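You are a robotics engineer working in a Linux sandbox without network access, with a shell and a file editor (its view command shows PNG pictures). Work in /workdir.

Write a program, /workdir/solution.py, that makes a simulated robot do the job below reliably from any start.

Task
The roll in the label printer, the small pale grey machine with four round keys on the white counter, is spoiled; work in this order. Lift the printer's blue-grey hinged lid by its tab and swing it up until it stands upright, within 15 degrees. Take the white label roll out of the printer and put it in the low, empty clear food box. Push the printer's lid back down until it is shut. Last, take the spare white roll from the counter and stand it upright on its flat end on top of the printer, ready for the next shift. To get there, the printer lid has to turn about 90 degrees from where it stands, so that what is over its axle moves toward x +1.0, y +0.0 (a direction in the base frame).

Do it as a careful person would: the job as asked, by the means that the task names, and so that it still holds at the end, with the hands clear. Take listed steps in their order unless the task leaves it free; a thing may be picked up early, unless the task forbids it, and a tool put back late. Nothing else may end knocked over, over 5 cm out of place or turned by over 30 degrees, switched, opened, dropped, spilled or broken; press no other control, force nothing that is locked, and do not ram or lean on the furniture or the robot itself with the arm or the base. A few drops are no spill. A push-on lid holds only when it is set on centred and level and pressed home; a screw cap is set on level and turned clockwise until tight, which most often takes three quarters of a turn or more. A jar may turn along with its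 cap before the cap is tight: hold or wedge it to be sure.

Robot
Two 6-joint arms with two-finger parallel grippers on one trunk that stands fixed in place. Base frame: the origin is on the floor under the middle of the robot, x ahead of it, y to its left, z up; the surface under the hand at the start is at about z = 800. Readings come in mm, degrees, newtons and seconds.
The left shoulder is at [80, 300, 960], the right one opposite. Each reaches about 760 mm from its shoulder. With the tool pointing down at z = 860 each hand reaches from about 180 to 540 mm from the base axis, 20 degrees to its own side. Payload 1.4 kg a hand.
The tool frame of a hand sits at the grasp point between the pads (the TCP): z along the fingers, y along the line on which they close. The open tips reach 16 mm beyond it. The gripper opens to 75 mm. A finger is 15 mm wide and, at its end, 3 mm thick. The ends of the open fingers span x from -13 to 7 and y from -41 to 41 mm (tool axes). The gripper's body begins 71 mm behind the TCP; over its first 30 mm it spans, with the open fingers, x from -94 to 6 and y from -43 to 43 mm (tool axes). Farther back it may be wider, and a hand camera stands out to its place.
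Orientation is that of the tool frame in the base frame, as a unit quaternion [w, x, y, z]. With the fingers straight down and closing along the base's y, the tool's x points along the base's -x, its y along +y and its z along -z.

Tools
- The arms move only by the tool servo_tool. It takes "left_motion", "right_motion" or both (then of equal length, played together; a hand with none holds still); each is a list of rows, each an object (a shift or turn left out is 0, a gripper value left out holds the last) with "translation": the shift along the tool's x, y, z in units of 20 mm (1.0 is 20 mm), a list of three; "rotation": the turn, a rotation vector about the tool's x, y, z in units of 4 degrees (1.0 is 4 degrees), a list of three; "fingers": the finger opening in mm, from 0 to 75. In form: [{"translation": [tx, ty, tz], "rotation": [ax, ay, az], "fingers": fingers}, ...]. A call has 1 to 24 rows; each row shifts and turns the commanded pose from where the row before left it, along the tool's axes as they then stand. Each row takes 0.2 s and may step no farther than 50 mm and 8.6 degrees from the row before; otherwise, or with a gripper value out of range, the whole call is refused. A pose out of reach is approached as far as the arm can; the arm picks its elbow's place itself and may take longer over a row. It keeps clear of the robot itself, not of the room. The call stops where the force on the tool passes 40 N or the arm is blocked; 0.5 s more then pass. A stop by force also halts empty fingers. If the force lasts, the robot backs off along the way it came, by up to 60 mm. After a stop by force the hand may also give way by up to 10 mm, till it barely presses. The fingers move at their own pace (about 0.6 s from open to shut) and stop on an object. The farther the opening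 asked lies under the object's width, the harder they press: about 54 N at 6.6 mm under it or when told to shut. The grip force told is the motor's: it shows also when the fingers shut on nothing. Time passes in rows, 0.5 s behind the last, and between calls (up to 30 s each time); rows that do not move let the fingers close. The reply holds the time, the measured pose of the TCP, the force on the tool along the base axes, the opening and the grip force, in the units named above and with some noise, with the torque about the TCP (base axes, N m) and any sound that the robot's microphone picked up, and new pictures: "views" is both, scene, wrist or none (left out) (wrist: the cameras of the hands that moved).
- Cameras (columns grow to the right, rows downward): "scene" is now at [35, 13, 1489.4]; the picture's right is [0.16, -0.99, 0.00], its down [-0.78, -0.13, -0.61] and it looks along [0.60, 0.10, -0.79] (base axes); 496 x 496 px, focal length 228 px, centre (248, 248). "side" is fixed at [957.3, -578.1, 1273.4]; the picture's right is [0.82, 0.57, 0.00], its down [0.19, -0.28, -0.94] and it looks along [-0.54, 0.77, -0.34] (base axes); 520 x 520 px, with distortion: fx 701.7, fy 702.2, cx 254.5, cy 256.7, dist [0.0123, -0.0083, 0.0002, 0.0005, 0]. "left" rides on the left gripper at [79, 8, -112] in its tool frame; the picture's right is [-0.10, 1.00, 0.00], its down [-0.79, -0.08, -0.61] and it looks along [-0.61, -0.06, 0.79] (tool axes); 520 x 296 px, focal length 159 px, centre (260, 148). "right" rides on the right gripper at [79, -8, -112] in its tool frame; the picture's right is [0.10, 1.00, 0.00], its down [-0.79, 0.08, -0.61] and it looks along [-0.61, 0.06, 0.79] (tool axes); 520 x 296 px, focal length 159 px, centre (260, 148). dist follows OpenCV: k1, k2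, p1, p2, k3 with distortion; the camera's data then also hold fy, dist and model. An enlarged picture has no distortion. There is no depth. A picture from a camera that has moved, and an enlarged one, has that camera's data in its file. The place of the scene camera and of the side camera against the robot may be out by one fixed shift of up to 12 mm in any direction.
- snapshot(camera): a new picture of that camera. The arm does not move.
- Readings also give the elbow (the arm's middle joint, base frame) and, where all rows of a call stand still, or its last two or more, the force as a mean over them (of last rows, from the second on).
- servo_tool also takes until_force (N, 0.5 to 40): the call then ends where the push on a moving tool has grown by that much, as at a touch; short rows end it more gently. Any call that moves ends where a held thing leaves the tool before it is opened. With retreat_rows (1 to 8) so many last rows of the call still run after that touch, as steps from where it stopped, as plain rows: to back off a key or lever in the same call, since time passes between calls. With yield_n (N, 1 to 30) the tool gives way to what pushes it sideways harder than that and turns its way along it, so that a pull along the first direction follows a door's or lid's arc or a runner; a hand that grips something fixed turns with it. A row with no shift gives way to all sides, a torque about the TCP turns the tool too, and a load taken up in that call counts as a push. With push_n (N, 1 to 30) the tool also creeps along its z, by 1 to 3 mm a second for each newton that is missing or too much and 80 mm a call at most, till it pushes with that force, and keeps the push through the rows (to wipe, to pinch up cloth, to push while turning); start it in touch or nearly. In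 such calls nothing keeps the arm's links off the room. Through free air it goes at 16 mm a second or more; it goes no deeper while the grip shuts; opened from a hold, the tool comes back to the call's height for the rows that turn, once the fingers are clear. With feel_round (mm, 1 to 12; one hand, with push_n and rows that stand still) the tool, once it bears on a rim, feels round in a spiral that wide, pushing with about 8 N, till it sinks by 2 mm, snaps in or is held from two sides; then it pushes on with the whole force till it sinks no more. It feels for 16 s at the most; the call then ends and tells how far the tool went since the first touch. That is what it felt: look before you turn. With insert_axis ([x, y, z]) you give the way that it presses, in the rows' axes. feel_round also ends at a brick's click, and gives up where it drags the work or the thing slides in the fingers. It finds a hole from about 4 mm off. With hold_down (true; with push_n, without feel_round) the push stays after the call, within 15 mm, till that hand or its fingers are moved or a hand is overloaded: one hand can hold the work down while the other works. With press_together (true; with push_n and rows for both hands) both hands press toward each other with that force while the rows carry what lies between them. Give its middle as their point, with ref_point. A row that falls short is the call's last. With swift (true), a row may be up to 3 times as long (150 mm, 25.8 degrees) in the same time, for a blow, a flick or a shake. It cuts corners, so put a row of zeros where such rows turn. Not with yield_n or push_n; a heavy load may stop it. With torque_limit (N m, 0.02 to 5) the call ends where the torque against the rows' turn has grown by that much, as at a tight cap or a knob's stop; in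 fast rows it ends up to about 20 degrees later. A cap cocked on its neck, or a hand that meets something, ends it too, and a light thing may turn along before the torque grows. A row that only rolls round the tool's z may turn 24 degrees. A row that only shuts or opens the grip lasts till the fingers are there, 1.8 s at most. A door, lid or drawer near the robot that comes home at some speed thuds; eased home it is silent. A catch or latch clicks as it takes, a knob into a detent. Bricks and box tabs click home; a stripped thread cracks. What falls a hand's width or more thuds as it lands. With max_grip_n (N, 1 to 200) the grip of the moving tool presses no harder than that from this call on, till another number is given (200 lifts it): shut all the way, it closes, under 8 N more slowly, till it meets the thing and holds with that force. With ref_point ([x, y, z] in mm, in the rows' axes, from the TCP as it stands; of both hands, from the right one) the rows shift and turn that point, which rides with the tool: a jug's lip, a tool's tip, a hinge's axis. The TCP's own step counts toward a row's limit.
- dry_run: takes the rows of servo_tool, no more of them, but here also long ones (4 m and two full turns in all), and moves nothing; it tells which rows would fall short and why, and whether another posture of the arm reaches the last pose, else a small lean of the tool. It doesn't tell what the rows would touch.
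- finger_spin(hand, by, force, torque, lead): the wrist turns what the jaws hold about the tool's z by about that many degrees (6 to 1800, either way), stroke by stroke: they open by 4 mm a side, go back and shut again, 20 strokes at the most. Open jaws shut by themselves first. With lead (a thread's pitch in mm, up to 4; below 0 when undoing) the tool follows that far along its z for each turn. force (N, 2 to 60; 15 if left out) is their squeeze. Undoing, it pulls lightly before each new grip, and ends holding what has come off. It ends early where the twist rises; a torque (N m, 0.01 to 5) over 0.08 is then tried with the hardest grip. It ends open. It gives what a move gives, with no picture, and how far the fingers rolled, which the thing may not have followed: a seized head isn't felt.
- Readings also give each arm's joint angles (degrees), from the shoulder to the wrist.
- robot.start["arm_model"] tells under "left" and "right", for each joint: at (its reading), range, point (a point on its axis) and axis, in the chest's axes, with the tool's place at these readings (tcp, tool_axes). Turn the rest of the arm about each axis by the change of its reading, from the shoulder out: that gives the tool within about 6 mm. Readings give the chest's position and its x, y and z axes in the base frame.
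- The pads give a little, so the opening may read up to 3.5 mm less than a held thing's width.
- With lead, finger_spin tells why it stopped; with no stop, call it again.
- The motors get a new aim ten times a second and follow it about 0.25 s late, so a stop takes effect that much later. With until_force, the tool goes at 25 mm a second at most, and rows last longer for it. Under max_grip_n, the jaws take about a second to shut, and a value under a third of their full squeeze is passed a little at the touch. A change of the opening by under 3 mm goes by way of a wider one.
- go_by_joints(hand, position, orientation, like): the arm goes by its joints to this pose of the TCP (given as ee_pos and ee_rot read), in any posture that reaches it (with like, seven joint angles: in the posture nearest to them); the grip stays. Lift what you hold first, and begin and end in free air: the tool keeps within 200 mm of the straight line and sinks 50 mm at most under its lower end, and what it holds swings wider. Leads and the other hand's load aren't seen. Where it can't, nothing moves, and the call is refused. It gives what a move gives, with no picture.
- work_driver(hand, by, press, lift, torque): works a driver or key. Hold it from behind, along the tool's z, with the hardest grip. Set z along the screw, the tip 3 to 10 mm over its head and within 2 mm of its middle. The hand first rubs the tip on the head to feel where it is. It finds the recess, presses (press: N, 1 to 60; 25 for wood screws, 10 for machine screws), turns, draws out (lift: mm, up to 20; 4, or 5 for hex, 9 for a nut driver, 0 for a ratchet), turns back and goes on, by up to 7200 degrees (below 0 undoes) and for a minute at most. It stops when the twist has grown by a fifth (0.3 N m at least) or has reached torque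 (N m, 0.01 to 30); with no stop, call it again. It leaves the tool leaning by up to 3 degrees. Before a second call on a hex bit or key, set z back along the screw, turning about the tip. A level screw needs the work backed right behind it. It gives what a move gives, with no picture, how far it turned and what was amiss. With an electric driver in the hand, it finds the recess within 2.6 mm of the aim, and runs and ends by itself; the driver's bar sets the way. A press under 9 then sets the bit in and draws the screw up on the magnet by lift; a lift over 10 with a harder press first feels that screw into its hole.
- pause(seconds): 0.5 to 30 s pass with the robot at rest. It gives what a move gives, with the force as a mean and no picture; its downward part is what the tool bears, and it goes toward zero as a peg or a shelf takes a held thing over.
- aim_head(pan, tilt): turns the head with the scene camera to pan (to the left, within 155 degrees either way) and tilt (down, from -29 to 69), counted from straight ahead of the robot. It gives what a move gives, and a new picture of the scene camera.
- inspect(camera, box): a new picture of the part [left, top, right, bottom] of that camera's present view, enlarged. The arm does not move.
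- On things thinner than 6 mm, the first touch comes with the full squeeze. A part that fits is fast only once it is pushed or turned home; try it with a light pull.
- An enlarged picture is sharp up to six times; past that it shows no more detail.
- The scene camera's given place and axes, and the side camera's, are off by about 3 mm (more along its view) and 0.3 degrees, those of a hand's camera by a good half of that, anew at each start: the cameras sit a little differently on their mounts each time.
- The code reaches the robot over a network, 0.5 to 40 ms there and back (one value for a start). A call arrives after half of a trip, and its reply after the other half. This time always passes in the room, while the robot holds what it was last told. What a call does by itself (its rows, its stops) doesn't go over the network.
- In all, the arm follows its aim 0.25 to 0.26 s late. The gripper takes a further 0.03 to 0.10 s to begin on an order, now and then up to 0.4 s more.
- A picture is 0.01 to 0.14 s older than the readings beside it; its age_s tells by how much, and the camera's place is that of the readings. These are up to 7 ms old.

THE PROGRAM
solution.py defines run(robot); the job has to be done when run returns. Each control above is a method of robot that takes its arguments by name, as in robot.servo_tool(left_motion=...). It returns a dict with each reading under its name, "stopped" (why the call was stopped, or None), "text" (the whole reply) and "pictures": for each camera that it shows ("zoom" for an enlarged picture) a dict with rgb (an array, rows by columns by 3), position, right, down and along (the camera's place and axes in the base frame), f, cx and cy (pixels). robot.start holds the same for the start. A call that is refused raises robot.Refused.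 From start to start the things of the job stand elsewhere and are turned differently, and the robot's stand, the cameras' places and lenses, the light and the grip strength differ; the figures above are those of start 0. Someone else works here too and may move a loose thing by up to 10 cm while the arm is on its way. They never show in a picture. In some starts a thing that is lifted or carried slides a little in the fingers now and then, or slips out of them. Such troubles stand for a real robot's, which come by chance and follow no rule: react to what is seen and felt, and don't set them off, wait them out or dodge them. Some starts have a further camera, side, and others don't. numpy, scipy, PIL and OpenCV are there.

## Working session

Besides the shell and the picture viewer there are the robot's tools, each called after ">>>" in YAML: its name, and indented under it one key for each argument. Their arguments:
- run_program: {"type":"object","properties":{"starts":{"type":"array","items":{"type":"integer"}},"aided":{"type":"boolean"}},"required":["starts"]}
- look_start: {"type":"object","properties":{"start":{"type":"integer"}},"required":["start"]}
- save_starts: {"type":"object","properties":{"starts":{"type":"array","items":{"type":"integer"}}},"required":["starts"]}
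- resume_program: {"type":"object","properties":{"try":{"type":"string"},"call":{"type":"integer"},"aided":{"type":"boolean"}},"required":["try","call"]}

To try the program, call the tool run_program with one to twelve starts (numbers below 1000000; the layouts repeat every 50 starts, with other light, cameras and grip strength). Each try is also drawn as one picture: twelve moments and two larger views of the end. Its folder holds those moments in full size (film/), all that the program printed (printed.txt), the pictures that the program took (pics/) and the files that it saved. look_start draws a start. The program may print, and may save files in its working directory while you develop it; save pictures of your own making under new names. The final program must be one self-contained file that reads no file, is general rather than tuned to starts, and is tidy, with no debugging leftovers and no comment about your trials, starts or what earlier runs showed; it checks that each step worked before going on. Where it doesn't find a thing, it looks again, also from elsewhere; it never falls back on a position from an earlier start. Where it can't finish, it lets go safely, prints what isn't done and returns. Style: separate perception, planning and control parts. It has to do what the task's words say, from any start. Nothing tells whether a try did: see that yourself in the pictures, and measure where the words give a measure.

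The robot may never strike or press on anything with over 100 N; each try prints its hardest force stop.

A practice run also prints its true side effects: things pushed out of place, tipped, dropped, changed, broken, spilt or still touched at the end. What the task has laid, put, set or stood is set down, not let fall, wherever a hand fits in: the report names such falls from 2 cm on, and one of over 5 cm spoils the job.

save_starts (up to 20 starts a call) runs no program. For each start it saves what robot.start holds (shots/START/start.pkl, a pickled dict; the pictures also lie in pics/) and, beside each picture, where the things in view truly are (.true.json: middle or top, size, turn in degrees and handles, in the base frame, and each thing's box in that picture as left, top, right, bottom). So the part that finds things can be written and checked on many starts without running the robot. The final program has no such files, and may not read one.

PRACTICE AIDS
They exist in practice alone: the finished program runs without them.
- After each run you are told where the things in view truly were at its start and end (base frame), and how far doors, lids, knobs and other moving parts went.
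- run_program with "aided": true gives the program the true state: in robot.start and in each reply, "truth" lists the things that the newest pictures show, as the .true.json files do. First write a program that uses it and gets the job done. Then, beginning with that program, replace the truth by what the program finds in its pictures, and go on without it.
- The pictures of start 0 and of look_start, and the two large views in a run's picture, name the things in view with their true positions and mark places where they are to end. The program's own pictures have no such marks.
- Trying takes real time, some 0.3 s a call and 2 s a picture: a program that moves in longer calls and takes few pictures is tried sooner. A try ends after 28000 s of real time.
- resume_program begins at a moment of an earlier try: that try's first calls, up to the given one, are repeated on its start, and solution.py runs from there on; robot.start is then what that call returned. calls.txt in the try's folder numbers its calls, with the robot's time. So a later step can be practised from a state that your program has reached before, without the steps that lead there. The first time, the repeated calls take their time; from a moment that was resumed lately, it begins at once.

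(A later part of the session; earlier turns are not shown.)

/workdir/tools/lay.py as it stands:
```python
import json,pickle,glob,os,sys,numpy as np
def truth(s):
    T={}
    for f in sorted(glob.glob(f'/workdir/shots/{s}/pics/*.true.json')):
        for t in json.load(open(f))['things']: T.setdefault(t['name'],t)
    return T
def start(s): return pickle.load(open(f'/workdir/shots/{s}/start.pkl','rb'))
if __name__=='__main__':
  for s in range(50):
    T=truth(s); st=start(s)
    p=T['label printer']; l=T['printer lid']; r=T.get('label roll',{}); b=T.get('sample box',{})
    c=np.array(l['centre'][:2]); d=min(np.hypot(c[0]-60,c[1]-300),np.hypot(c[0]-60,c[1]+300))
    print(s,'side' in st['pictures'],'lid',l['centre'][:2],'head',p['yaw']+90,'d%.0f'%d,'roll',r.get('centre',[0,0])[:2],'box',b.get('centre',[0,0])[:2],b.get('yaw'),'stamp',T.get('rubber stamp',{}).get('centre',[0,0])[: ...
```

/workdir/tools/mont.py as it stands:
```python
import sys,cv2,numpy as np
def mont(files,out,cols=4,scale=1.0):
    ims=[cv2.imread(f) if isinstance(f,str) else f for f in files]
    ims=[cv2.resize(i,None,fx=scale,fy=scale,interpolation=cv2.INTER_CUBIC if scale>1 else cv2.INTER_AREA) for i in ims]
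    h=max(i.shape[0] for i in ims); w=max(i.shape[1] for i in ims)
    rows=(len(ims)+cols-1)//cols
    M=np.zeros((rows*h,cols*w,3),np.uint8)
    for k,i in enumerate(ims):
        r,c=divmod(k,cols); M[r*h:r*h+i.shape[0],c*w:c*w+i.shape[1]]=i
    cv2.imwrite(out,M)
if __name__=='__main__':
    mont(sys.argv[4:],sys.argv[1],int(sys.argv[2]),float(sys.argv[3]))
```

```bash
cd /workdir && cat src/40_ctl.py; cat dev/trace.py
```

```text
# ======================================================================================
# Control
# ======================================================================================

ROW_SHIFT, ROW_TURN, ROWS_PER_CALL = 20.0, 4.0, 24
FREE_STEP, CARRY_STEP, NEAR_STEP, FINE_STEP = 30.0, 18.0, 8.0, 4.0
MOST_LEAD = vec(4, 4, 4, 15, 6, 4)
HEAD_TILT = 52.0


def spread_out(start, waypoints, step):
    """Poses along straight lines through the waypoints, no farther apart than a step."""
    poses = []
    for end in waypoints:
        distance, angle = start.gap(end)
        count = max(1, math.ceil(max(distance / step, angle / min(7.0, 1.0 + step / 4))))
        poses += [start.toward(end, k / count) for k in range(1, count + 1)]
        start = end
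    return poses


class Head:
    """The scene camera."""

    def __init__(self, robot):
        self.robot, self.correction, self.picture, self.pan = robot, WORLD, None, None

    def aim(self, pan):
        if pan != self.pan:
            self.pan, self.picture = pan, self.robot.aim_head(pan=pan, tilt=HEAD_TILT)["pictures"]["scene"]

    def look(self, points):
        """An enlarged picture of these points."""
        box = View(self.picture, self.correction).box_around(points)
        return View(self.robot.inspect(camera="scene", box=box)["pictures"]["zoom"], self.correction)


class Arm:
    """Moves one arm through world poses and keeps its latest readings."""

    def __init__(self, robot, side):
        self.robot, self.side, self.model = robot, side, ArmModel(side)
        self.reply = robot.start
        self.first_reading = self.reading()
        self.command = self.reading()       # the servo's own aim, in the readings' frame
        self.aim = self.pose()              # where the tool should be, in the world
        self.trim = np.zeros(3)             # lead of the command that makes up for friction
        self.opening = OPEN
        self.hold = None                    # how it holds a roll
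        self.way_out = []                   # poses that lead back to free air

    def value(self, name):
        return self.reply[f"{self.side}_{name}"]

    def reading(self):
        w, x, y, z = self.value("ee_rot")
        return Pose(vec(*self.value("ee_pos")), Rotation.from_quat([x, y, z, w]).as_matrix())

    def pose(self):
        return self.model.to_world(self.reading())

    def width(self):
        return self.value("grip_width")

    def holds(self, width):
        return abs(self.width() - (width - 1)) < 6

    def _send(self, commands, fingers=None, **options):
        """Run commanded poses, one a row. Returns why the arm stopped, if it did."""
        for first in range(0, len(commands), ROWS_PER_CALL):
            rows = []
            for command in commands[first:first + ROWS_PER_CALL]:
                step = self.command.inverse() * command
                rows.append({"translation": (step.p / ROW_SHIFT).tolist(),
                             "rotation": (rotvec_of(step.R) / ROW_TURN).tolist()})
                if fingers is not None:
                    rows[-1]["fingers"] = float(fingers)
                self.command = command
            self.reply = self.robot.servo_tool(**{f"{self.side}_motion": rows}, **options)
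            if self.reply["stopped"] or "out of reach" in self.reply["text"]:
                self.command, self.aim, self.trim = self.reading(), self.pose(), np.zeros(3)
                return self.reply["stopped"] or "out of reach"
        return None

    def follow(self, waypoints, step=FREE_STEP, **options):
        """Move through world poses. Returns why the arm stopped early, if it did."""
        targets = [within_reach(self.side, self.model.to_reading(pose).shifted(self.trim)) for pose in waypoints]
        self.aim = waypoints[-1]
        return self._send(spread_out(self.command, targets, step), **options)

    def move(self, waypoints, step=FREE_STEP, **options):
        """Move through world poses where nothing should be in the way."""
        stopped = self.follow(waypoints, step, **options)
        if stopped:
            raise Trouble(f"the {self.side} arm was stopped: {stopped}")

    def settle(self, tolerance=1.8, tries=2):
        """Lead the command until the soft joints have brought the tool to its aim."""
        for _ in range(tries):
            miss = self.aim.p - self.pose().p
            if np.linalg.norm(miss) < tolerance:
                break
            self.trim = np.clip(self.trim + miss, -10, 10)
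            self.move([self.aim, self.aim], FINE_STEP)

    def enter(self, way, touch=False):
        """Follow a way into a tight place, correcting as it goes, but not once it is in touch."""
        for k, pose in enumerate(way[1:], 1):
            self.way_out = way[:k][::-1]
            self.move([pose], NEAR_STEP)
            if k < len(way) - 1 or not touch:
                self.settle(tries=2 if k == len(way) - 2 else 1)

    def leave(self):
        way, self.way_out, self.trim = self.way_out, self.way_out[-1:], np.zeros(3)
        if way:
            self.move(way, NEAR_STEP)
        self.way_out = []

    def haul(self, waypoints):
        """Take a load through poses, then lead each joint by as much as it lags, up to a limit."""
        self.move(waypoints, FINE_STEP)
        goal, lead = self.model.joints(self.aim)[0], np.zeros(6)
        for _ in range(4):
            if self.pose().gap(waypoints[-1])[0] < 5:
                break
            lead = np.clip(lead + 0.8 * (goal - inverse(self.side, self.reading())[0]), -MOST_LEAD, MOST_LEAD)
            if self._send(spread_out(self.command, [within_reach(self.side, forward(self.side, goal + lead))], FINE_STEP)):
                break

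    def relax(self):
        """Stop pushing against whatever the hand touches."""
        self.trim = np.zeros(3)
        self.move([self.pose()], FINE_STEP)

    def set_fingers(self, opening, rows=4, **options):
        if opening != self.opening:
            self.opening = opening
            self._send([self.command] * rows, opening, **options)

    def grip(self, force, width):
        """Shut the fingers with a limited force on something of a known width."""
        self.set_fingers(0.0, 7, max_grip_n=force)
        if not self.holds(width):
            raise Trouble(f"the {self.side} hand closed to {self.width():.0f} mm instead of {width:.0f} mm")

    def learn(self, in_tool, in_world, covariance):
        self.model.learn(self.reading(), in_tool, in_world, covariance)
        self.aim = self.model.to_world(self.command.shifted(-self.trim))

    def look(self, points):
        """An enlarged picture of these points by the hand camera, with the hand masked."""
        self._send([self.command] * 2)
        tool = self.pose()
        box = View(self.robot.start["pictures"][self.side], tool * self.first_reading.inverse()).box_around(points)
        view = View(self.robot.inspect(camera=self.side, box=box)["pictures"]["zoom"], tool * self.reading().inverse())
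        for solid in hand_solids(self.width()):
            view.hide(tool.carry(solid))
        return view




# ---------------- development trace ----------------
import pickle, time, functools, traceback
np.set_printoptions(precision=1, suppress=True, linewidth=200)
LOG = open('log.txt', 'w'); DEPTH = [0]; STATE = dict(n=0, t=0.0, truth={}, pic=0, last=None, job=None)
def log(*a): print(f"{STATE['n']:3d} " + ' ' * DEPTH[0], *a, file=LOG, flush=True)
def brief(x):
    if isinstance(x, Arm): return x.side
    if isinstance(x, ArmModel): return x.side
    if isinstance(x, Pose): return f"P{x.p}/{bearing(x.R[:,0]):.1f}" if x.p.ndim == 1 else 'poses'
    if isinstance(x, Plan): return f"plan({x.side} strain {x.strain:.2f} cost {x.cost:.2f} {x.values})"
    if isinstance(x, Fit): return f"fit({brief(x.pose)} {x.support:.2f})"
    if isinstance(x, Match): return f"m({x.pose.p} ax{np.round(x.pose.R[:,2],2).tolist()} h{bearing(x.pose.R[:,0]):.0f} {x.score:.2f})"
    if isinstance(x, Hold): return f"hold({x.roll.p})"
    if isinstance(x, (list, tuple)) and len(x) and isinstance(x[0], (Match, Plan, float)): return ' '.join(brief(v) for v in (sorted(x, key=lambda m: -m.score) if isinstance(x[0], Match) else x)[:3])
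    if isinstance(x, float): return f"{x:.2f}"
    if isinstance(x, (str, bool, int, np.bool_)): return str(x)
    return ''
class Spy:
    def __init__(s, robot): s.robot = robot; s.Refused = robot.Refused; s.start = robot.start; s.note(robot.start); STATE['spy'] = s
    def note(s, r):
        STATE['t'] = r.get('time_s', STATE['t']); STATE['last'] = r
        seen = {}
        for t in r.get('truth') or []: seen.setdefault(t['name'], []).append(t)
        for name in ('printer lid', 'label printer', 'sample box', 'label roll', 'rubber stamp'):
            if name in seen:
                d = [(t['centre'], t.get('now', t.get('yaw')), t.get('tilt', '')) for t in seen[name]]
                old = STATE['truth'].get(name, [])
                def same(a, b): return np.abs(np.subtract(a[0], b[0])).max() < 1.5 and abs(a[1] - b[1]) < 1.5 or name == 'label roll' and np.abs(np.subtract(a[0], b[0])).max() < 1.5
                new = [x for x in d if not any(same(x, o) for o in old)]
                if new and (name != 'label roll' or not STATE.get('inner')): log('      TRUE', name, str(new).replace('.0', '')); STATE['truth'][name] = (d + old)[:2] if name == 'label roll' else d
    def __getattr__(s, name):
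        f = getattr(s.robot, name)
        def call(**k):
            r = f(**k); STATE['n'] += 1; s.note(r)
            extra = [l for l in r['text'].split('\n') if 'heard' in l.lower() or 'out of reach' in l]
            if r.get('stopped') or extra: log('      !!', r.get('stopped'), extra)
            return r
        return call
def traced(f, name, after=False, quiet=None):
    @functools.wraps(f)
    def g(*a, **k):
        t = time.process_time(); args = ' '.join(filter(None, (brief(x) for x in a)))
        if not after: log(name, args); DEPTH[0] += 1
        try: r = f(*a, **k)
        except Trouble as e:
            if not getattr(e, 'told', 0): log('TROUBLE in', name, e); e.told = 1
            raise
        finally:
            if not after: DEPTH[0] -= 1
        if after and not (quiet and quiet(r)): log(name, args, '->', brief(r), f'[{time.process_time()-t:.1f}s]' if time.process_time()-t > 3 else '')
        elif not after and brief(r): log('->', brief(r))
        return r
    return g
for _n in list(globals()):
    if _n.startswith('plan_') or _n in ('fit_panel', 'find_box', 'find_rolls', 'lid_angle', 'fit_roll', 'fit_held_roll', 'fit_box', 'find_roll_in_bay'):
        globals()[_n] = traced(globals()[_n], _n, True, (lambda r: r.cost < 0.6) if _n in ('plan_transit', 'plan_look') else None)
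for _c in (Workplace, Job):
    for _n, _f in list(vars(_c).items()):
        if callable(_f) and not _n.startswith('_') and _n not in ('other', 'around', 'things', 'obstacles', 'plans', 'travel', 'view_from', 'park', 'achieve', 'search', 'plan_relay', 'calibrate', 'sight_printer', 'nearest_first', 'neighbours', 'look_for', 'may_be', 'in_the_open', 'loose_things', 'free', 'fit_printer', 'free_spot', 'find_again', 'sight_roll', 'sight_box', 'way_down', 'displacement', 'look_past_roll'):
            setattr(_c, _n, traced(_f, _n))
def _state(f, name):
    def g(a, *x, **k):
        STATE['inner'] = 1
        try: return f(a, *x, **k)
        finally: STATE['inner'] = 0; STATE['spy'].note(STATE['last']); log('  .', name, a.side[0], 'at', a.pose().p, 'miss', a.pose().p - a.aim.p, 'trim', a.trim, 'F', np.round(a.value('wrist_force')), 'w', a.width())
    return g
for _n in ('enter', 'grip', 'haul'): setattr(Arm, _n, _state(getattr(Arm, _n), _n))
def _keep(f):
    def g(s, *a, **k):
        v = f(s, *a, **k)
        d = dict(rgb=v.rgb.astype(np.uint8), p=v.camera.p, R=v.camera.R, f=v.focal, c=v.centre, hidden=v.hidden, truth=STATE['last'].get('truth'))
        j = STATE['job']
        if j.printer: d['P'] = tuple(j.printer)
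        if j.box: d['box'] = tuple(j.box)
        if isinstance(s, Arm):
            d['tool'] = tuple(s.pose())
            if s.hold: d['held'] = tuple(s.hold.roll)
        pickle.dump(d, open(f"v{STATE['n']:03d}.pkl", 'wb'))
        return v
    return g
Arm.look = _keep(Arm.look); Head.look = _keep(Head.look)
FR = []
def _send(f):
    def g(a, commands, *x, **k):
        before = a.command; r = f(a, commands, *x, **k)
        FR.append((STATE['n'], a.side, inverse(a.side, stack([before] + list(commands)))[0], inverse(a.side, a.reading())[0], r, bool(a.hold), a.opening, a.value('wrist_force')))
        return r
    return g
Arm._send = _send(Arm._send)
_init = Workplace.__init__
def _i(s, robot): _init(s, robot); STATE['job'] = s
Workplace.__init__ = _i
_run = run
def run(robot):
    t = time.time()
    try: _run(Spy(robot))
    except Exception: log(traceback.format_exc()); raise
    pickle.dump(FR, open('friction.pkl', 'wb'))
    log('END robot time', STATE['t'], 'real', round(time.time() - t), 'cpu', round(time.process_time()))
```

```bash
cd /workdir && sed -n 1,290p src/50_job.py
```

```text
# ======================================================================================
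# The workplace: getting about and looking
# ======================================================================================

MIDDLE = vec(510, 0, COUNTER)
TILES = [(MIDDLE + y * Y, 180) for y in (0, 320, -320)]             # centre and reach of each
PANEL_FOUND = 0.6
PANS = (0.0, 25.0, -25.0)
CALIBRATION_TURNS = ((0, 30, 0), (-30, 15, 35), (25, 45, -35))      # heading, tilt and roll of the tool


def feasible(plan):
    if plan.strain >= 1:
        raise Trouble(f"the {plan.side} arm has no room or reach for its next move")
    return plan


class Workplace:
    """The robot, and what it knows of the things."""

    def __init__(self, robot):
        self.head = Head(robot)
        self.arms = {side: Arm(robot, side) for side in SIDES}
        self.printer = self.box = self.chart = None
        self.lid = 0.0
        self.rolls = {}                     # where the "old" and the "spare" roll lie, unless they are held

    def other(self, arm):
        return next(other for other in self.arms.values() if other is not arm)

    def nearest_first(self, *points):
        return sorted(self.arms.values(), key=lambda arm: max(np.linalg.norm(p - arm_foot(arm.side)) for p in points))

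    def loose_things(self, without=None):
        return (box_solids(self.box) if self.box else []) + [
            roll_solid(roll) for name, roll in self.rolls.items() if name != without and not in_bay(self.printer, roll.p)]

    def neighbours(self, without=None):
        return self.loose_things(without) + ([Clutter(self.chart, 25)] if self.chart else [])

    def around(self):
        """What is in the way, apart from the printer and the arms."""
        return ROOM + self.neighbours()

    def things(self, without=None, printer=None):
        """What is in the way, apart from the arms."""
        printer = printer or self.printer
        return ROOM + self.neighbours(without) + (printer_solids(printer) + lid_solids(printer, self.lid) if printer else [])

    def obstacles(self, arm):
        return self.things() + arm_solids(self.other(arm).model, self.other(arm).aim)

    # ---- Getting about ----

    def travel(self, arm, goal):
        held = arm.hold.roll if arm.hold else None
        plan = plan_transit(arm.model, arm.aim, goal, arm.width(), self.obstacles(arm), held)
        arm.trim = np.zeros(3)
        if plan.strain >= 1 and arm.aim.p[2] < PANEL_HEIGHT + 100:
            arm.move([arm.aim.shifted(50 * Z)], NEAR_STEP)
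            plan = plan_transit(arm.model, arm.aim, goal, arm.width(), self.obstacles(arm), held)
        arm.move(feasible(plan).legs[1] + [goal], CARRY_STEP if held else FREE_STEP)

    def park(self, arm):
        arm.leave()
        if arm.aim.gap(parking_pose(arm.side))[0] > 40:
            self.travel(arm, parking_pose(arm.side))

    def view_from(self, arm, target, axes):
        self.travel(arm, feasible(plan_look(arm.model, target, axes, self.obstacles(arm))).legs[0][0])

    # ---- Searching, mostly with the head ----

    def fit_printer(self, guess):
        view = self.head.look(guess.carry(block_corners((-75, -115, -20), (190, 115, 110))))
        return view, fit_panel(view, guess, (8, 8, 6, 0.3, 0.3, 4))

    def search_printer(self):
        return self.fit_printer(search_panel(self.head.look(region(MIDDLE, 330)), (330, 720, -300, 300)))

    def find_printer(self):
        """Find the printer and its lid. The panel's known height corrects the scene camera's."""
        for pan, guess in [(0.0, self.printer)] * bool(self.printer) + [(pan, None) for pan in PANS]:
            self.head.aim(pan)
            view, fit = self.fit_printer(guess) if guess else self.search_printer()
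            if fit.support > PANEL_FOUND:
                self.lid = lid_angle(view, levelled(fit.pose))[0]
                rise = (PANEL_HEIGHT - fit.pose.p[2]) * Z
                self.head.correction, self.printer = self.head.correction.shifted(rise), levelled(fit.pose).shifted(rise)
                return
        raise Trouble("the printer is not to be seen")

    def confirm_printer(self):
        """A last look before touching it. The arm may hide the printer, but it must not show elsewhere."""
        self.head.aim(0.0)
        fit = self.fit_printer(self.printer)[1]
        if fit.support < PANEL_FOUND / 2:
            fit = self.search_printer()[1]
        if fit.support > PANEL_FOUND and not same_place(fit.pose, self.printer, 0):
            raise Trouble("the printer is not where it was")

    def look_for(self, see, places, with_hands):
        """The best match that see(view, centre, reach) makes in ever more views of the places."""
        def by_head(pan, centre, reach):
            self.head.aim(pan)
            return self.head.look(region(centre, reach + 35))

        def by_hand(tilt, centre, reach):
            arm = self.nearest_first(centre)[0]
            self.view_from(arm, centre + reach / 2 * Z, tool_axes(bearing(centre - arm_foot(arm.side)), tilt))
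            view = arm.look(region(centre, reach + 35))
            self.park(arm)
            return view

        best = Match(None, 0.0)
        for look, angle in [(by_head, pan) for pan in PANS] + [(by_hand, 10.0)] * with_hands:
            for centre, reach in places:
                best = max([best] + see(look(angle, centre, reach), centre, reach), key=lambda match: match.score)
                if best.score > SURE:
                    break
            if best.score > LIKELY:
                return best.pose
        return None

    def in_the_open(self, eye, points, clearance):
        """Which points are clear of the printer and not hidden behind it."""
        body = Solid(self.printer, (FRONT, -HALF_WIDTH, -100), (HINGE[0], HALF_WIDTH, -5), 0)
        rays = points[:, :, None] + np.arange(0, 240, 10) * unit(eye - points)[:, :, None]
        plate = lid_solids(self.printer, self.lid)[0]
        return ((body.distance(points.T) > clearance) & (body.distance(rays).min(-1) > -10)
                & (plate.distance(rays).min(-1) > 4))

    def find_box(self):
        def see(view, centre, reach):
            return find_box(view, centre, reach, lambda boxes: self.in_the_open(view.camera.p, boxes.p + 50 * Z, 36))

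        places = ([(self.box.p, 110)] if self.box else []) + [TILES[1], TILES[0], TILES[2]]
        box = self.look_for(see, places, with_hands=not any(arm.hold for arm in self.arms.values()))
        if box is None:
            raise Trouble("the food box is not to be seen")
        self.box = standing(*box.p[:2], COUNTER, bearing(box.R[:, 0]))

    def may_be(self, name, eye, rolls):
        """Which of these poses the roll may have: borne by something, in sight, and not the other roll."""
        top = over_printer(self.printer, rolls.p, end=BAY_FRONT if self.lid > 10 else HINGE[0])
        possible = np.where(rolls.p[:, 2] > PANEL_HEIGHT, top, self.in_the_open(eye, rolls.p, 20))
        if name == "spare":
            return possible & ~over_box(self.box, rolls.p)
        near_spare = np.linalg.norm(rolls.p - self.rolls["spare"].p, axis=1)
        return possible & (over_box(self.box, rolls.p) | (near_spare > np.where(abs(rolls.R[:, 2, 2]) > 0.9, 115, 48)))

    def find_roll(self, name, first):
        """Look for a roll at some likely places, then wherever it can have come to rest."""
        def see(view, centre, reach):
            if in_bay(self.printer, centre):
                return find_roll_in_bay(view, self.printer)
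            return find_rolls(view, centre, reach, lambda rolls: self.may_be(name, view.camera.p, rolls))

        self.rolls.pop(name, None)
        inside = [(self.printer.at(CRADLE.p), 60), (self.box.p + BOX_FLOOR * Z, 70)] if name == "old" else []
        roll = self.look_for(see, first + inside + TILES + [(self.printer.at(PRINTER_MIDDLE) + 3 * Z, 130)], True)
        if roll is None:
            raise Trouble(f"the {name} roll is not to be seen")
        self.rolls[name] = roll

    def draw_chart(self):
        known = [self.printer.carry(PRINTER_CORNERS), lid_frame(self.printer, self.lid).carry(LID_CORNERS),
                 self.box.carry(BOX_CORNERS)] + [roll.carry(1.1 * ROLL_POINTS) for roll in self.rolls.values()]
        self.head.aim(0.0)
        self.chart = Chart(self.head.look(region(MIDDLE, 450)), known)

    # ---- Looking with a hand, which tells where things are relative to that hand ----

    def sight_printer(self, arm, axes):
        """The printer as the arm finds it from a posture with nearly these tool axes."""
        self.view_from(arm, self.printer.p, axes)
        spread = [(14, 14, 10, 3, 3, 3), (7, 7, 6, 2, 2, 2), (5, 5, 4, 1, 1, 1)][min(len(arm.model.sightings), 2)]
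        fit = fit_panel(arm.look(self.printer.carry(block_corners((-85, -115, 0), (85, 115, 0)))), self.printer, spread)
        if fit.support < PANEL_FOUND or fit.pose.gap(self.printer)[0] > 3.5 * spread[0]:
            raise Trouble(f"the {arm.side} hand doesn't see the printer where it was")
        in_tool = arm.pose().inverse() * fit.pose
        arm.learn(in_tool, self.printer, fit.covariance)
        return levelled(arm.pose() * in_tool)

    def calibrate(self, arm):
        arm.model.sightings.clear()
        heading, sign = bearing(self.printer.p - arm_foot(arm.side)), SIDES[arm.side]
        for turned, tilt, roll in CALIBRATION_TURNS:
            self.sight_printer(arm, tool_axes(heading + sign * turned, tilt, sign * roll))
        self.park(arm)

    def sight_roll(self, arm, roll):
        """The roll as the arm finds it, or None."""
        match = fit_roll(arm.look(region(foot_of(roll), 70)), roll, (6, 6, 2, 0, 0, 3))
        return match.pose if match.score > LIKELY else None

    def sight_box(self, arm):
        """The box as the arm finds it past the roll that it holds, or None."""
        match = fit_box(self.look_past_roll(arm, region(self.box.p, 110)), self.box)
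        return standing(*match.pose.p[:2], COUNTER, bearing(match.pose.R[:, 0])) if match.score > LIKELY else None

    def look_past_roll(self, arm, points=np.zeros((0, 3))):
        """See how the held roll lies in the fingers. Returns a view of some points with that roll masked."""
        view = arm.look(np.concatenate([points, (arm.pose() * arm.hold.roll).carry(1.6 * ROLL_POINTS)]))
        match = fit_held_roll(view, arm.pose(), arm.hold.roll)
        if match.score > LIKELY:
            arm.hold = arm.hold._replace(roll=match.pose)
        view.hide((arm.pose() * arm.hold.roll).carry(1.15 * ROLL_POINTS))
        return view


# ======================================================================================
# The job
# ======================================================================================

TAB_GRIP, DRAG_GRIP, ROLL_GRIP = 12.0, 45.0, 40.0       # newtons
STAYS_UP, SHUT = 84.0, 2.5                              # angles of the lid
EASY, HARD = 0.55, 0.85                                 # strains of plans
NEAR_HOME, IN_PLACE = 25.0, 45.0                        # how far the printer may be from where it stood


class Job(Workplace):
    def __init__(self, robot):
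        super().__init__(robot)
        self.home = None                    # where the printer stood, if it had to be drawn near
        self.last_place = None              # where the roll in work last rested

    def plans(self, planner, *more):
        """The arm with the cheaper plan for the printer, and that plan."""
        plan = cheapest(planner(arm.model, self.printer, *more) for arm in self.arms.values())
        return self.arms[plan.side], plan

    def achieve(self, action, done, tries=4):
        """Act and then look, until it is done."""
        for _ in range(tries):
            try:
                action()
            except Trouble as trouble:
                print(f"Looking again: {trouble}.")
            self.stand_back()
            if done():
                return
        raise Trouble("several tries have failed")

    def stand_back(self):
        """Let go safely and park both arms."""
        for arm in sorted(self.arms.values(), key=lambda arm: not (arm.hold or arm.way_out)):
            try:
                self.free(arm)
            except Trouble as trouble:
                print(f"Backing off: {trouble}.")
                self.free(arm)

    def free(self, arm):
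        if arm.hold and arm.holds(arm.hold.width):
            arm.leave()
            self.put_aside(arm)
        arm.hold = None
        if arm.opening == 0:
            arm.relax()
            arm.set_fingers(OPEN)
        self.park(arm)
        arm.set_fingers(OPEN)

    def let_go(self):
        """The last resort: lower a held roll until it touches something, open the hand and raise it."""
        for arm in self.arms.values():
            if arm.hold:
                arm.follow([arm.aim.shifted((COUNTER - foot_of(arm.aim * arm.hold.roll)[2]) * Z)], FINE_STEP, until_force=8)
            if arm.opening == 0:
                arm.set_fingers(OPEN)
            if arm.aim.p[2] < PANEL_HEIGHT + 100:
                arm.follow([arm.aim.shifted(100 * Z)], NEAR_STEP)

    def prepare(self):
        """Survey the counter and calibrate the arms."""
        def calibrate():
            for arm in self.arms.values():
                self.calibrate(arm)

        def is_calibrated():
            landmark = self.printer
            self.find_printer()
            return landmark.gap(self.printer)[0] < 3 and all(
                len(arm.model.sightings) == len(CALIBRATION_TURNS) for arm in self.arms.values())

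        for arm in self.arms.values():
            arm.move([arm.aim.shifted(110 * Z)])
        self.stand_back()
        self.find_printer()
```

```bash
cd /workdir && sed -n 290,580p src/50_job.py; cat tools/lg.sh tools/show.py tools/util.py
```

```text
        self.find_printer()
        self.find_box()
        self.find_roll("spare", [TILES[2]])
        self.draw_chart()
        self.achieve(calibrate, is_calibrated)

    # ---- The printer's place ----

    def bay_strain(self):
        around = self.around() + printer_solids(self.printer) + lid_solids(self.printer, UPRIGHT)
        return min(plan_pick(arm.model, self.printer * CRADLE, end_grip, around)[0].strain for arm in self.arms.values())

    def draw_printer_near(self):
        """Slide the printer a little where neither arm reaches into its bay."""
        def draw():
            self.drag_printer(slid(self.printer, *self.plans(plan_slide, self.neighbours())[1].values[:3]))

        def is_near():
            self.find_printer()
            return self.bay_strain() < HARD

        if self.bay_strain() > EASY:
            self.home = self.printer
            self.achieve(draw, is_near)

    def put_printer_back(self):
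        def is_home():
            self.find_printer()
            return self.displacement() < IN_PLACE

        try:
            if self.home and self.displacement() > NEAR_HOME:
                self.achieve(lambda: self.drag_printer(self.home), is_home, tries=3)
        except Trouble:
            print(f"The printer stays {self.displacement():.0f} mm from where it stood.")
        if self.lid > SHUT:
            self.shut_lid()

    def displacement(self):
        return np.linalg.norm(self.printer.at(PRINTER_MIDDLE) - self.home.at(PRINTER_MIDDLE))

    def drag_printer(self, goal):
        arm, plan = self.plans(plan_drag, goal, self.around())
        printer = self.sight_printer(arm, plan.legs[1][0].R)
        approach, drag = feasible(plan_drag(arm.model, printer, goal, self.around())).legs
        self.pinch_tab(arm, approach + drag[:1], DRAG_GRIP)
        arm.haul(drag[1:])
        arm.relax()
        self.printer = goal.shifted((arm.aim.p - drag[-1].p) * vec(1, 1, 0))
        self.release_tab(arm)

    # ---- The lid ----

    def pinch_tab(self, arm, way, force):
        self.travel(arm, way[0])
        self.confirm_printer()
        arm.enter(way)
        arm.grip(force, 2 * TAB_HALF_WIDTH)
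        arm.way_out = []

    def release_tab(self, arm):
        arm.way_out = [arm.aim.shifted(50 * unit(Z - 0.6 * arm.aim.R[:, 2]))]
        arm.set_fingers(OPEN)
        arm.leave()

    def open_lid(self):
        def stands():
            self.find_printer()
            return self.lid >= STAYS_UP

        self.achieve(lambda: self.lift_lid() if self.lid < 45 else self.swing_lid(UPRIGHT + 2), stands)

    def lift_lid(self):
        """Swing the lid up by its tab. Where that arm's reach ends early, the other takes over."""
        arm, plan = self.plans(plan_lift, self.around())
        helper, helper_sees = self.other(arm), None
        if plan.values[3] < UPRIGHT - 3:
            relay = self.plan_relay(helper, self.printer, plan)
            if relay.strain < HARD:
                helper_sees = self.sight_printer(helper, relay.legs[1][0].R)
                self.park(helper)
        plan = feasible(plan_lift(arm.model, self.sight_printer(arm, plan.legs[1][0].R), self.around()))
        relay = helper_sees and self.plan_relay(helper, helper_sees, plan)
        approach, swing = plan.legs
        self.pinch_tab(arm, approach + swing[:1], TAB_GRIP)
        arm.trim = np.zeros(3)
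        arm.move(swing[1:], NEAR_STEP)
        arm.settle()
        self.lid = plan.values[3] - 2
        if relay and relay.strain < 1:
            self.enter_cage(helper, relay)
            self.release_tab(arm)
            self.park(arm)
            self.swing_cage(helper, relay, UPRIGHT)
        else:
            self.release_tab(arm)

    def plan_relay(self, helper, printer, lift):
        lifter = arm_solids(self.other(helper).model, lift.legs[1][-1])
        return plan_cage(helper.model, printer, lift.values[3] - 2, UPRIGHT, self.around(), lifter)

    def enter_cage(self, arm, plan):
        arm.set_fingers(plan.values[0])
        self.travel(arm, plan.legs[0][0])
        self.confirm_printer()
        arm.settle()
        arm.enter(plan.legs[0])

    def swing_cage(self, arm, plan, goal):
        arm.move(plan.legs[1][1:], NEAR_STEP)
        arm.settle(tries=1)
        arm.way_out, self.lid = plan.legs[2][-2::-1], goal
        arm.leave()

    def swing_lid(self, goal):
        arm, plan = self.plans(plan_cage, self.lid, goal, self.around())
        printer = self.sight_printer(arm, plan.legs[1][0].R)
        plan = feasible(plan_cage(arm.model, printer, self.lid, goal, self.around()))
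        self.enter_cage(arm, plan)
        self.swing_cage(arm, plan, goal)

    def shut_lid(self):
        def shut():
            if self.lid > 15:
                self.swing_lid(5.0)
            self.press_lid()

        def is_shut():
            self.find_printer()
            return self.lid <= SHUT

        self.achieve(shut, is_shut)

    def press_lid(self):
        arm = self.nearest_first(self.printer.at(HINGE))[0]
        way = feasible(plan_press(arm.model, self.printer, self.around())).legs[0]
        self.park(self.other(arm))
        arm.set_fingers(1.0)
        self.travel(arm, way[0])
        self.confirm_printer()
        arm.enter(way + [way[-1].shifted(-(PRESS_GAP + 10) * Z)], touch=True)
        arm.leave()

    # ---- The rolls ----

    def choose_grip(self, name, spot):
        """The arm and the grip that take a roll to a spot most easily, and the plan."""
        roll, options = self.rolls[name], []
        seated = same_place(roll, self.printer * CRADLE, 2) and in_bay(self.printer, roll.p)
        grips = [end_grip] * (not is_upright(roll) and not spot.upright) + [side_grip] * (not seated)
        for arm in self.nearest_first(roll.p, spot.frame.p):
            for grip in grips:
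                options.append((arm, grip, plan_pick(arm.model, roll, grip, self.things(name), spot)[0]))
                if options[-1][2].strain < EASY:
                    return options[-1]
        return min(options, key=lambda option: option[2].cost)

    def free_spot(self, sides, roll):
        things = self.loose_things() + printer_solids(self.printer)
        return spot_on_counter(self.chart, things, sides, roll.p, is_upright(roll))

    def carry_roll(self, name, spot, put):
        """Take a roll to a spot, or else to a place on the counter from where the next try can."""
        arm, grip, plan = self.choose_grip(name, spot)
        if plan.strain >= HARD:
            self.draw_chart()
            spot, put = self.free_spot(SIDES, self.rolls[name]), self.put_aside
            arm, grip, plan = self.choose_grip(name, spot)
        approach = self.approach_bay if in_bay(self.printer, self.rolls[name].p) else self.approach_roll
        way, hold = approach(arm, name, grip, feasible(plan), spot)
        arm.enter(way)
        arm.grip(ROLL_GRIP, hold.width)
        arm.hold, self.last_place = hold, foot_of(self.rolls.pop(name))
        arm.leave()
        put(arm)

    def approach_bay(self, arm, name, grip, plan, spot):
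        """Bring the hand over the roll in the printer. Returns the way down and the hold."""
        printer = self.sight_printer(arm, plan.legs[0][-1].R)
        roll = printer * self.printer.inverse() * self.rolls[name]
        plan, hold = plan_pick(arm.model, roll, grip, self.things(name, printer), spot)
        self.travel(arm, feasible(plan).legs[0][0])
        self.confirm_printer()
        return plan.legs[0], hold

    def approach_roll(self, arm, name, grip, plan, _):
        """Bring the hand over a loose roll and see that it is still there. Returns the way down and the hold."""
        roll, way = self.rolls[name], plan.legs[0]
        self.travel(arm, way[0])
        seen = self.sight_roll(arm, roll)
        if seen is None:
            self.park(arm)
            self.find_roll(name, [(foot_of(roll), 110)])
            if not same_place(self.rolls[name], roll, 2):
                raise Trouble(f"the {name} roll is not where it was")
            self.travel(arm, way[0])
        shift = ((seen or roll).p - roll.p) * vec(1, 1, 0)
        return [pose.shifted(shift) for pose in way], grip(*plan.values[:len(GRIP_BOUNDS[grip])])

    def way_down(self, arm, spot):
        if not arm.holds(arm.hold.width):
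            raise Trouble("the roll has slipped out")
        return feasible(plan_place(arm.model, spot, arm.hold, self.things())).legs[1]

    def set_down(self, arm, spot):
        way = self.way_down(arm, spot)
        self.travel(arm, way[0])
        self.last_place = foot_of(way[-1] * arm.hold.roll)
        arm.enter(way[:-1] + [way[-1].shifted(-3 * Z)], touch=True)
        arm.set_fingers(arm.hold.width + 14)
        arm.hold = None
        arm.leave()

    def put_aside(self, arm):
        """Set the held roll on the counter, if possible where both arms reach it."""
        shared, own = (self.free_spot(sides, arm.aim * arm.hold.roll) for sides in (SIDES, [arm.side]))
        self.set_down(arm, shared if plan_place(arm.model, shared, arm.hold, self.things()).strain < 1 else own)

    def put_in_box(self, arm, upright):
        for _ in range(3):
            box = self.box
            self.travel(arm, self.way_down(arm, spot_in_box(box, upright))[0])
            seen = self.sight_box(arm)
            if seen is None:
                self.park(arm)
                self.find_box()
            if seen or same_place(self.box, box, 0):
                self.box = seen or self.box
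                return self.set_down(arm, spot_in_box(self.box, upright))
        raise Trouble("the box does not stay in its place")

    def put_on_lid(self, arm):
        self.travel(arm, self.way_down(arm, spot_on_lid(self.printer))[0])
        self.look_past_roll(arm)
        self.confirm_printer()
        self.set_down(arm, spot_on_lid(self.printer))

    def find_again(self, name):
        self.find_printer()
        self.find_box()
        self.find_roll(name, [(self.last_place, 70)])
        self.last_place = foot_of(self.rolls[name])
        return self.rolls[name]

    def discard_old_roll(self):
        def carry():
            upright = is_upright(self.rolls["old"])
            self.carry_roll("old", spot_in_box(self.box, upright), lambda arm: self.put_in_box(arm, upright))

        def is_in_box():
            roll = self.find_again("old")
            return over_box(self.box, roll.p)

        self.find_box()
        self.rolls["old"] = self.printer * CRADLE
        self.last_place = foot_of(self.rolls["old"])
        self.achieve(carry, is_in_box, tries=6)

    def stand_spare_roll(self):
        def stands_on_lid():
            roll = self.find_again("spare")
            return is_upright(roll) and over_printer(self.printer, roll.p, start=BAY_START + 10)

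        self.last_place = foot_of(self.rolls["spare"])
        self.find_again("spare")
        self.achieve(lambda: self.carry_roll("spare", spot_on_lid(self.printer), self.put_on_lid), stands_on_lid, tries=6)


def run(robot):
    job = Job(robot)
    steps = [("finding the things", job.prepare), ("bringing the bay within reach", job.draw_printer_near),
             ("opening the lid", job.open_lid), ("putting the old roll in the box", job.discard_old_roll),
             ("shutting the lid", job.shut_lid), ("leaving the printer in its place", job.put_printer_back),
             ("standing the spare roll on the printer", job.stand_spare_roll)]
    for k, (_, step) in enumerate(steps):
        try:
            step()
        except (Trouble, robot.Refused) as trouble:
            print(f"Stopped: {trouble}. Not done: {'; '.join(name for name, _ in steps[k:])}.")
            job.let_go()
            return
    print("Done.")
#!/bin/bash
# lg.sh run start from to
awk -v a=${3:-0} -v b=${4:-9999} '$1+0>=a && $1+0<=b' runs/$1_start$2/log.txt | sed -E 's/ax\[-?0.0, -?0.0, 1.0\] //g; s/ +/ /g; s/\[ /[/g; s/ \]/]/g; s/ hold\([^)]*\)$//; s/(plan_[a-z]+ [a-z]+) P\[[^]]*\]\/[-0-9.]+/\1/; s/fit_panel P\[[^]]*\]\/[-0-9.]+/fit_panel/; s/(enter_cage|swing_cage|take) ([a-z]+)( [a-z]+)? plan.*/\1 \2\3/' | cut -c1-${W:-170}
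exec(open('/workdir/tools/util.py').read()); src()
ims=[]
for f in sys.argv[1:]:
    v,d=kept('/workdir/runs/'+f.replace(':','/v').replace('_','_start')+'.pkl'); im=canvas(v,1)
    im=cv2.copyMakeBorder(im,0,max(0,500-im.shape[0]),0,max(0,520-im.shape[1]),0)[:500,:520]; cv2.putText(im,f,(4,14),0,.5,(0,0,255)); ims.append(im)
while len(ims)%3: ims.append(0*ims[0])
cv2.imwrite('/workdir/view/a.png',np.vstack([np.hstack(ims[i:i+3]) for i in range(0,len(ims),3)]))
import sys,json,glob,os,pickle
sys.path.insert(0,'/workdir/tools')
import numpy as np, cv2
from mont import mont
from lay import truth,start
def load(f):
    f=f.replace('.png','').replace('.json','')
    c={k:(np.array(v) if isinstance(v,list) else v) for k,v in json.load(open(f+'.json')).items()}
    c['rgb']=cv2.imread(f+'.png')[...,::-1].copy(); return c
def grid(im,a,b,k,step=10):
    for x in range(int(np.ceil(a[0]/step))*step,int(a[-1]),step):
        u=int((x-a[0])*k); cv2.line(im,(u,0),(u,14),(0,0,255),1); 
        if x%(2*step)==0: cv2.putText(im,str(x),(u-10,26),0,.4,(0,0,255))
    for y in range(int(np.ceil(b[0]/step))*step,int(b[-1]),step):
        v=int((y-b[0])*k); cv2.line(im,(0,v),(14,v),(0,0,255),1)
        if y%(2*step)==0: cv2.putText(im,str(y),(16,v+4),0,.4,(0,0,255))
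def src(*names):
    import __main__
    for f in sorted(glob.glob('/workdir/src/*.py')):
        exec(compile(open(f).read(),f,'exec'),__main__.__dict__)
    np.set_printoptions(precision=1,suppress=True,linewidth=200)
def canvas(v,k=2,gamma=.7): return cv2.resize((255*(v.rgb[...,::-1]/255)**gamma).astype(np.uint8),None,fx=k,fy=k,interpolation=cv2.INTER_CUBIC)
def poly(im,v,pts,col=(0,0,255),k=2,closed=True):
    cv2.polylines(im,[np.round(((v.project(np.array(pts,float))+.5)*k-.5)*16).astype(np.int32)],closed,col,1,cv2.LINE_AA,4)
def wire(im,v,F,lo,hi,col=(0,0,255),k=2):
    c=lambda z:[F.at(np.array(p,float)) for p in ((lo[0],lo[1],z),(hi[0],lo[1],z),(hi[0],hi[1],z),(lo[0],hi[1],z))]
    poly(im,v,c(lo[2]),col,k); poly(im,v,c(hi[2]),col,k)
    for a,b in zip(c(lo[2]),c(hi[2])): poly(im,v,[a,b],col,k)
def ring(im,v,c,ax,r,col=(0,255,0),k=2):
    ax=np.array(ax,float); a=np.cross(ax,[.3,.5,.8]); a/=np.linalg.norm(a); b=np.cross(ax,a); t=np.linspace(0,6.283,48)[:,None]
    poly(im,v,c+r*(np.cos(t)*a+np.sin(t)*b),col,k)
def true_P(s):
    import __main__ as m
    l=truth(s)['printer lid']; h=truth(s)['label printer']['yaw']+90
    return m.standing(*l['pivot'][:2],885,h)*m.Pose(np.array([-166.,0,0]),np.eye(3))

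def kept(f):
    import __main__ as m
    d=pickle.load(open(f,'rb'))
    v=m.View(dict(rgb=d['rgb'],position=d['p'],right=d['R'][:,0],down=d['R'][:,1],along=d['R'][:,2],f=d['f'],cx=d['c'][0]+.5,cy=d['c'][1]+.5)); v.hidden=d['hidden']
    for k in d:
        if isinstance(d[k],tuple) and len(d[k])==2 and np.shape(d[k][1])==(3,3): d[k]=m.Pose(*d[k])
    return v,d
```

```bash
cd /workdir && tools/lg.sh 015 13 | grep -n -B14 -A14 '!!' | grep -v heard | head -90; ls runs/015_start44
```

```text
32- 34 plan_slide left -> plan(left strain 0.20 cost 0.94 [67.2 150.7 1.7 27.8 5.2 0.1 1.5 0.3 6.8 0.9]) 
33- 34 plan_slide right -> plan(right strain 0.83 cost 3.07 [70. 201. 4.1 28.6 7.8 11.7 0.8 0.4 -4. 0.7]) 
34- 34 drag_printer P[536.3 86.2 885.]/-20.7
35- 34 plan_drag left P[536.3 86.2 885.]/-20.7 -> plan(left strain 0.01 cost 0.05 [47.3]) 
36- 34 plan_drag right P[536.3 86.2 885.]/-20.7 -> plan(right strain 3.44 cost 57.47 [58.]) 
37- 37 fit_panel -> fit(P[596. 54.8 884.5]/-22.4 1.00) 
38- 37 plan_drag left P[536.3 86.2 885.]/-20.7 -> plan(left strain 0.01 cost 0.05 [47.3]) 
39- 37 pinch_tab left 45.00
40- 38 confirm_printer 
41- 39 fit_panel -> fit(P[595.4 54.5 885.]/-22.3 0.91) 
42- 43 . enter l at [647.1 32.7 909.1] miss [-1.3 -0.4 -0.1] trim [-0.9 1.1 -6.] F [-9. 4. -1.] w 74.9
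43- 44 . grip l at [648. 34. 908.8] miss [-0.4 0.9 -0.4] trim [-0.9 1.1 -6.] F [-1. -0. 1.] w 49.6
44- 45 TRUE printer lid [([665, 18, 889], 0.1, '')]
45- 45 TRUE label printer [([606, 43, 842], -112, 0)]
46: 45 !! stopped in row 15 (left hand): the force on the tool passed its limit at 40 N (the readings are from after the stop); the commanded pose is now the measured one []
47- 45 . haul l at [623.8 44.8 908.7] miss [0. 0. 0.] trim [0. 0. 0.] F [-3. 1. 0.] w 49.6
48- 45 TROUBLE in drag_printer the left arm was stopped: stopped in row 15 (left hand): the force on the tool passed its limit at 40 N (the readings are from after the stop)
49- 45 stand_back 
50- 49 find_printer 
51- 50 fit_panel -> fit(P[570.6 65.8 885.1]/-22.6 1.00) 
52- 50 lid_angle P[570.6 65.8 885.1]/-22.6 -> 1.50 1.96 
53- 50 bay_strain 
54- 50 plan_pick left -> plan(left strain 1.77 cost 11.09 [29. 7.5 -3.1 -9.4 0.7 4. 1.3]) hold([7.5 0. 29.]) 
55- 50 plan_pick right -> plan(right strain 3.27 cost 26.38 [29. 3.2 11.7 -5.8 0.5 -19.9 1.2]) hold([3.2 0. 29.]) 
56- 50 -> 1.77
57- 50 plan_slide left -> plan(left strain 0.08 cost 0.57 [48.2 162.6 -0.6 27.1 2.7 -1.7 -0.5 0.8 8.6 1.2]) 
58- 50 plan_slide right -> plan(right strain 0.48 cost 1.93 [68.9 215. 5.9 29. 2.8 10.4 7.4 0.3 -2.8 1.]) 
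59- 50 drag_printer P[524.8 80.7 885.]/-23.2
60- 50 plan_drag left P[524.8 80.7 885.]/-23.2 -> plan(left strain 0.01 cost 0.02 [41.1]) 
--
63- 53 plan_drag left P[524.8 80.7 885.]/-23.2 -> plan(left strain 0.01 cost 0.02 [41.2]) 
64- 53 pinch_tab left 45.00
65- 54 confirm_printer 
66- 55 fit_panel -> fit(P[570.7 65.9 884.8]/-22.6 0.88) 
67- 62 . enter l at [623.9 42.8 908.8] miss [-0.4 -0.7 -1.2] trim [-2. 0.4 -10.] F [8. -4. 3.] w 74.6
68- 63 . grip l at [624.8 42.9 905.3] miss [0.5 -0.6 -4.7] trim [-2. 0.4 -10.] F [-4. 2. -1.] w 49.6
69- 64 TRUE printer lid [([646, 27, 889], 0, '')]
70- 64 TRUE label printer [([587, 51, 842], -112, 0)]
71- 65 TRUE printer lid [([625, 36, 894], 4.8, '')]
72- 65 TRUE label printer [([565, 60, 843], -112, 0)]
73- 67 TRUE printer lid [([625, 38, 894], 4.9, '')]
74- 68 . haul l at [581.9 59.3 913.7] miss [4.2 1.3 3.8] trim [-2. 0.4 -10.] F [8. -2. -3.] w 49.6
75- 69 release_tab left
76- 70 TRUE printer lid [([624, 38, 889], -0, '')]
78- 71 stand_back 
79- 73 find_printer 
80- 74 fit_panel -> fit(P[529. 83.8 884.8]/-21.5 0.99) 
81- 74 lid_angle P[529. 83.8 884.8]/-21.5 -> 1.50 1.97 
82- 74 bay_strain 
83- 74 plan_pick left -> plan(left strain 0.14 cost 0.38 [27.3 3. -0.2 -1.7 0.7 7.6 0.7]) hold([3. 0. 27.3]) 
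84- 74 plan_pick right -> plan(right strain 1.64 cost 14.90 [28.8 7.8 12. -6.1 1. -8.6 1.5]) hold([7.8 0. 28.8]) 
85- 74 -> 0.14
86- 74 open_lid 
87- 74 lift_lid 
88- 74 plan_lift left -> plan(left strain 0.15 cost 0.35 [37.8 60.3 61.1 78.9]) 
89- 74 plan_lift right -> plan(right strain 1.92 cost 21.09 [58. 70. 80. 57.7]) 
90- 74 plan_cage right 76.87 90.00 -> plan(right strain 0.00 cost 0.17 [33.4 98.4 92. -80. -0.8 56.7 82.4 -18.1 72.6 84. 4.8]) 
91- 78 fit_panel -> fit(P[527.7 85.7 885.4]/-21.3 0.86) 
--
153-145 swing_lid 5.00
154-145 plan_cage left 90.50 5.00 -> plan(left strain 0.49 cost 1.87 [36.7 38. 81. 71.4 -4.2 -68.2 92.4 0.8 -63.2 52.9 58.8]) 
155-145 plan_cage right 90.50 5.00 -> plan(right strain 0.03 cost 0.36 [45.8 17.9 94.7 -65.9 -1.7 49.7 82.5 4. 39. 76.6 -65.4]) [3.1s]
156-149 fit_panel -> fit(P[528.9 84.2 885.2]/-21.3 0.89) 
157-149 plan_cage right 90.50 5.00 -> plan(right strain 0.05 cost 0.25 [37.3 17.2 95.1 -74.7 -2.3 51.6 79.6 6.1 38.3 69.4 -85.8]) 
158-149 enter_cage right
159-151 confirm_printer 
160-152 fit_panel -> fit(P[528.8 83.7 884.9]/-21.5 0.99) 
161-158 . enter r at [655.3 -46.7 984.5] miss [0.5 -1.2 1.3] trim [-2.8 2.8 -1.1] F [-7. -1. -0.] w 37.4
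162-158 swing_cage right
163-159 TRUE printer lid [([628, 36, 910], 21.1, '')]
164-160 TRUE printer lid [([625, 38, 897], 8.4, '')]
165-161 TRUE printer lid [([625, 38, 894], 5.3, '')]
166-162 TRUE printer lid [([624, 38, 889], -0, '')]
168-162 press_lid 
169-162 plan_press left -> plan(left strain 0.02 cost 0.02 [-96.1 52.1 -20.9 37.1]) 
170-167 confirm_printer 
171-168 fit_panel -> fit(P[528.8 83.7 884.9]/-21.6 0.99) 
172-178 . enter l at [611.4 107.1 905.4] miss [1.5 -0.6 11.3] trim [-2.1 1.5 5.5] F [9. -4. 5.] w 0.0
173-179 stand_back 
174-183 find_printer 
175-184 fit_panel -> fit(P[528.8 83.7 885.]/-21.6 0.99) 
176-184 lid_angle P[528.8 83.7 885.]/-21.6 -> 1.50 1.97 
177-184 put_printer_back 
178-184 drag_printer P[595.5 54.5 885.]/-22.3
179-184 plan_drag left P[595.5 54.5 885.]/-22.3 -> plan(left strain 0.01 cost 0.05 [47.1]) 
180-184 plan_drag right P[595.5 54.5 885.]/-22.3 -> plan(right strain 3.40 cost 38.42 [58.]) 
181-187 fit_panel -> fit(P[529.2 83.6 885.1]/-21.5 1.00) 
calls.txt
film
film.png
friction.pkl
log.txt
pics
printed.txt
solution.py
v006.pkl
v007.pkl
v008.pkl
v009.pkl
v010.pkl
v011.pkl
v012.pkl
v016.pkl
v019.pkl
v022.pkl
v026.pkl
v029.pkl
v032.pkl
v034.pkl
v037.pkl
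v041.pkl
v043.pkl
v054.pkl
v071.pkl
v072.pkl
v073.pkl
v074.pkl
v075.pkl
v079.pkl
v081.pkl
v095.pkl
v107.pkl
v108.pkl
v109.pkl
v112.pkl
v115.pkl
v126.pkl
v136.pkl
v137.pkl
v138.pkl
v139.pkl
v142.pkl
v154.pkl
v155.pkl
v169.pkl
v170.pkl
v171.pkl
v172.pkl
v173.pkl
v174.pkl
v175.pkl
v177.pkl
v178.pkl
v179.pkl
v180.pkl
v181.pkl
v183.pkl
v184.pkl
v185.pkl
v186.pkl
v187.pkl
v190.pkl
v195.pkl
v200.pkl
v204.pkl
v208.pkl
v212.pkl
v215.pkl
v216.pkl
v217.pkl
v218.pkl
v219.pkl
v221.pkl
v222.pkl
v223.pkl
v224.pkl
v225.pkl
v227.pkl
v228.pkl
v229.pkl
v230.pkl
v231.pkl
v234.pkl
v239.pkl
v244.pkl
v248.pkl
v252.pkl
v255.pkl
v256.pkl
v257.pkl
v258.pkl
v259.pkl
v260.pkl
v261.pkl
v262.pkl
v263.pkl
v264.pkl
v266.pkl
v267.pkl
v268.pkl
v269.pkl
v270.pkl
v272.pkl
v273.pkl
v274.pkl
v275.pkl
v276.pkl
v279.pkl
v284.pkl
v289.pkl
v293.pkl
v297.pkl
```

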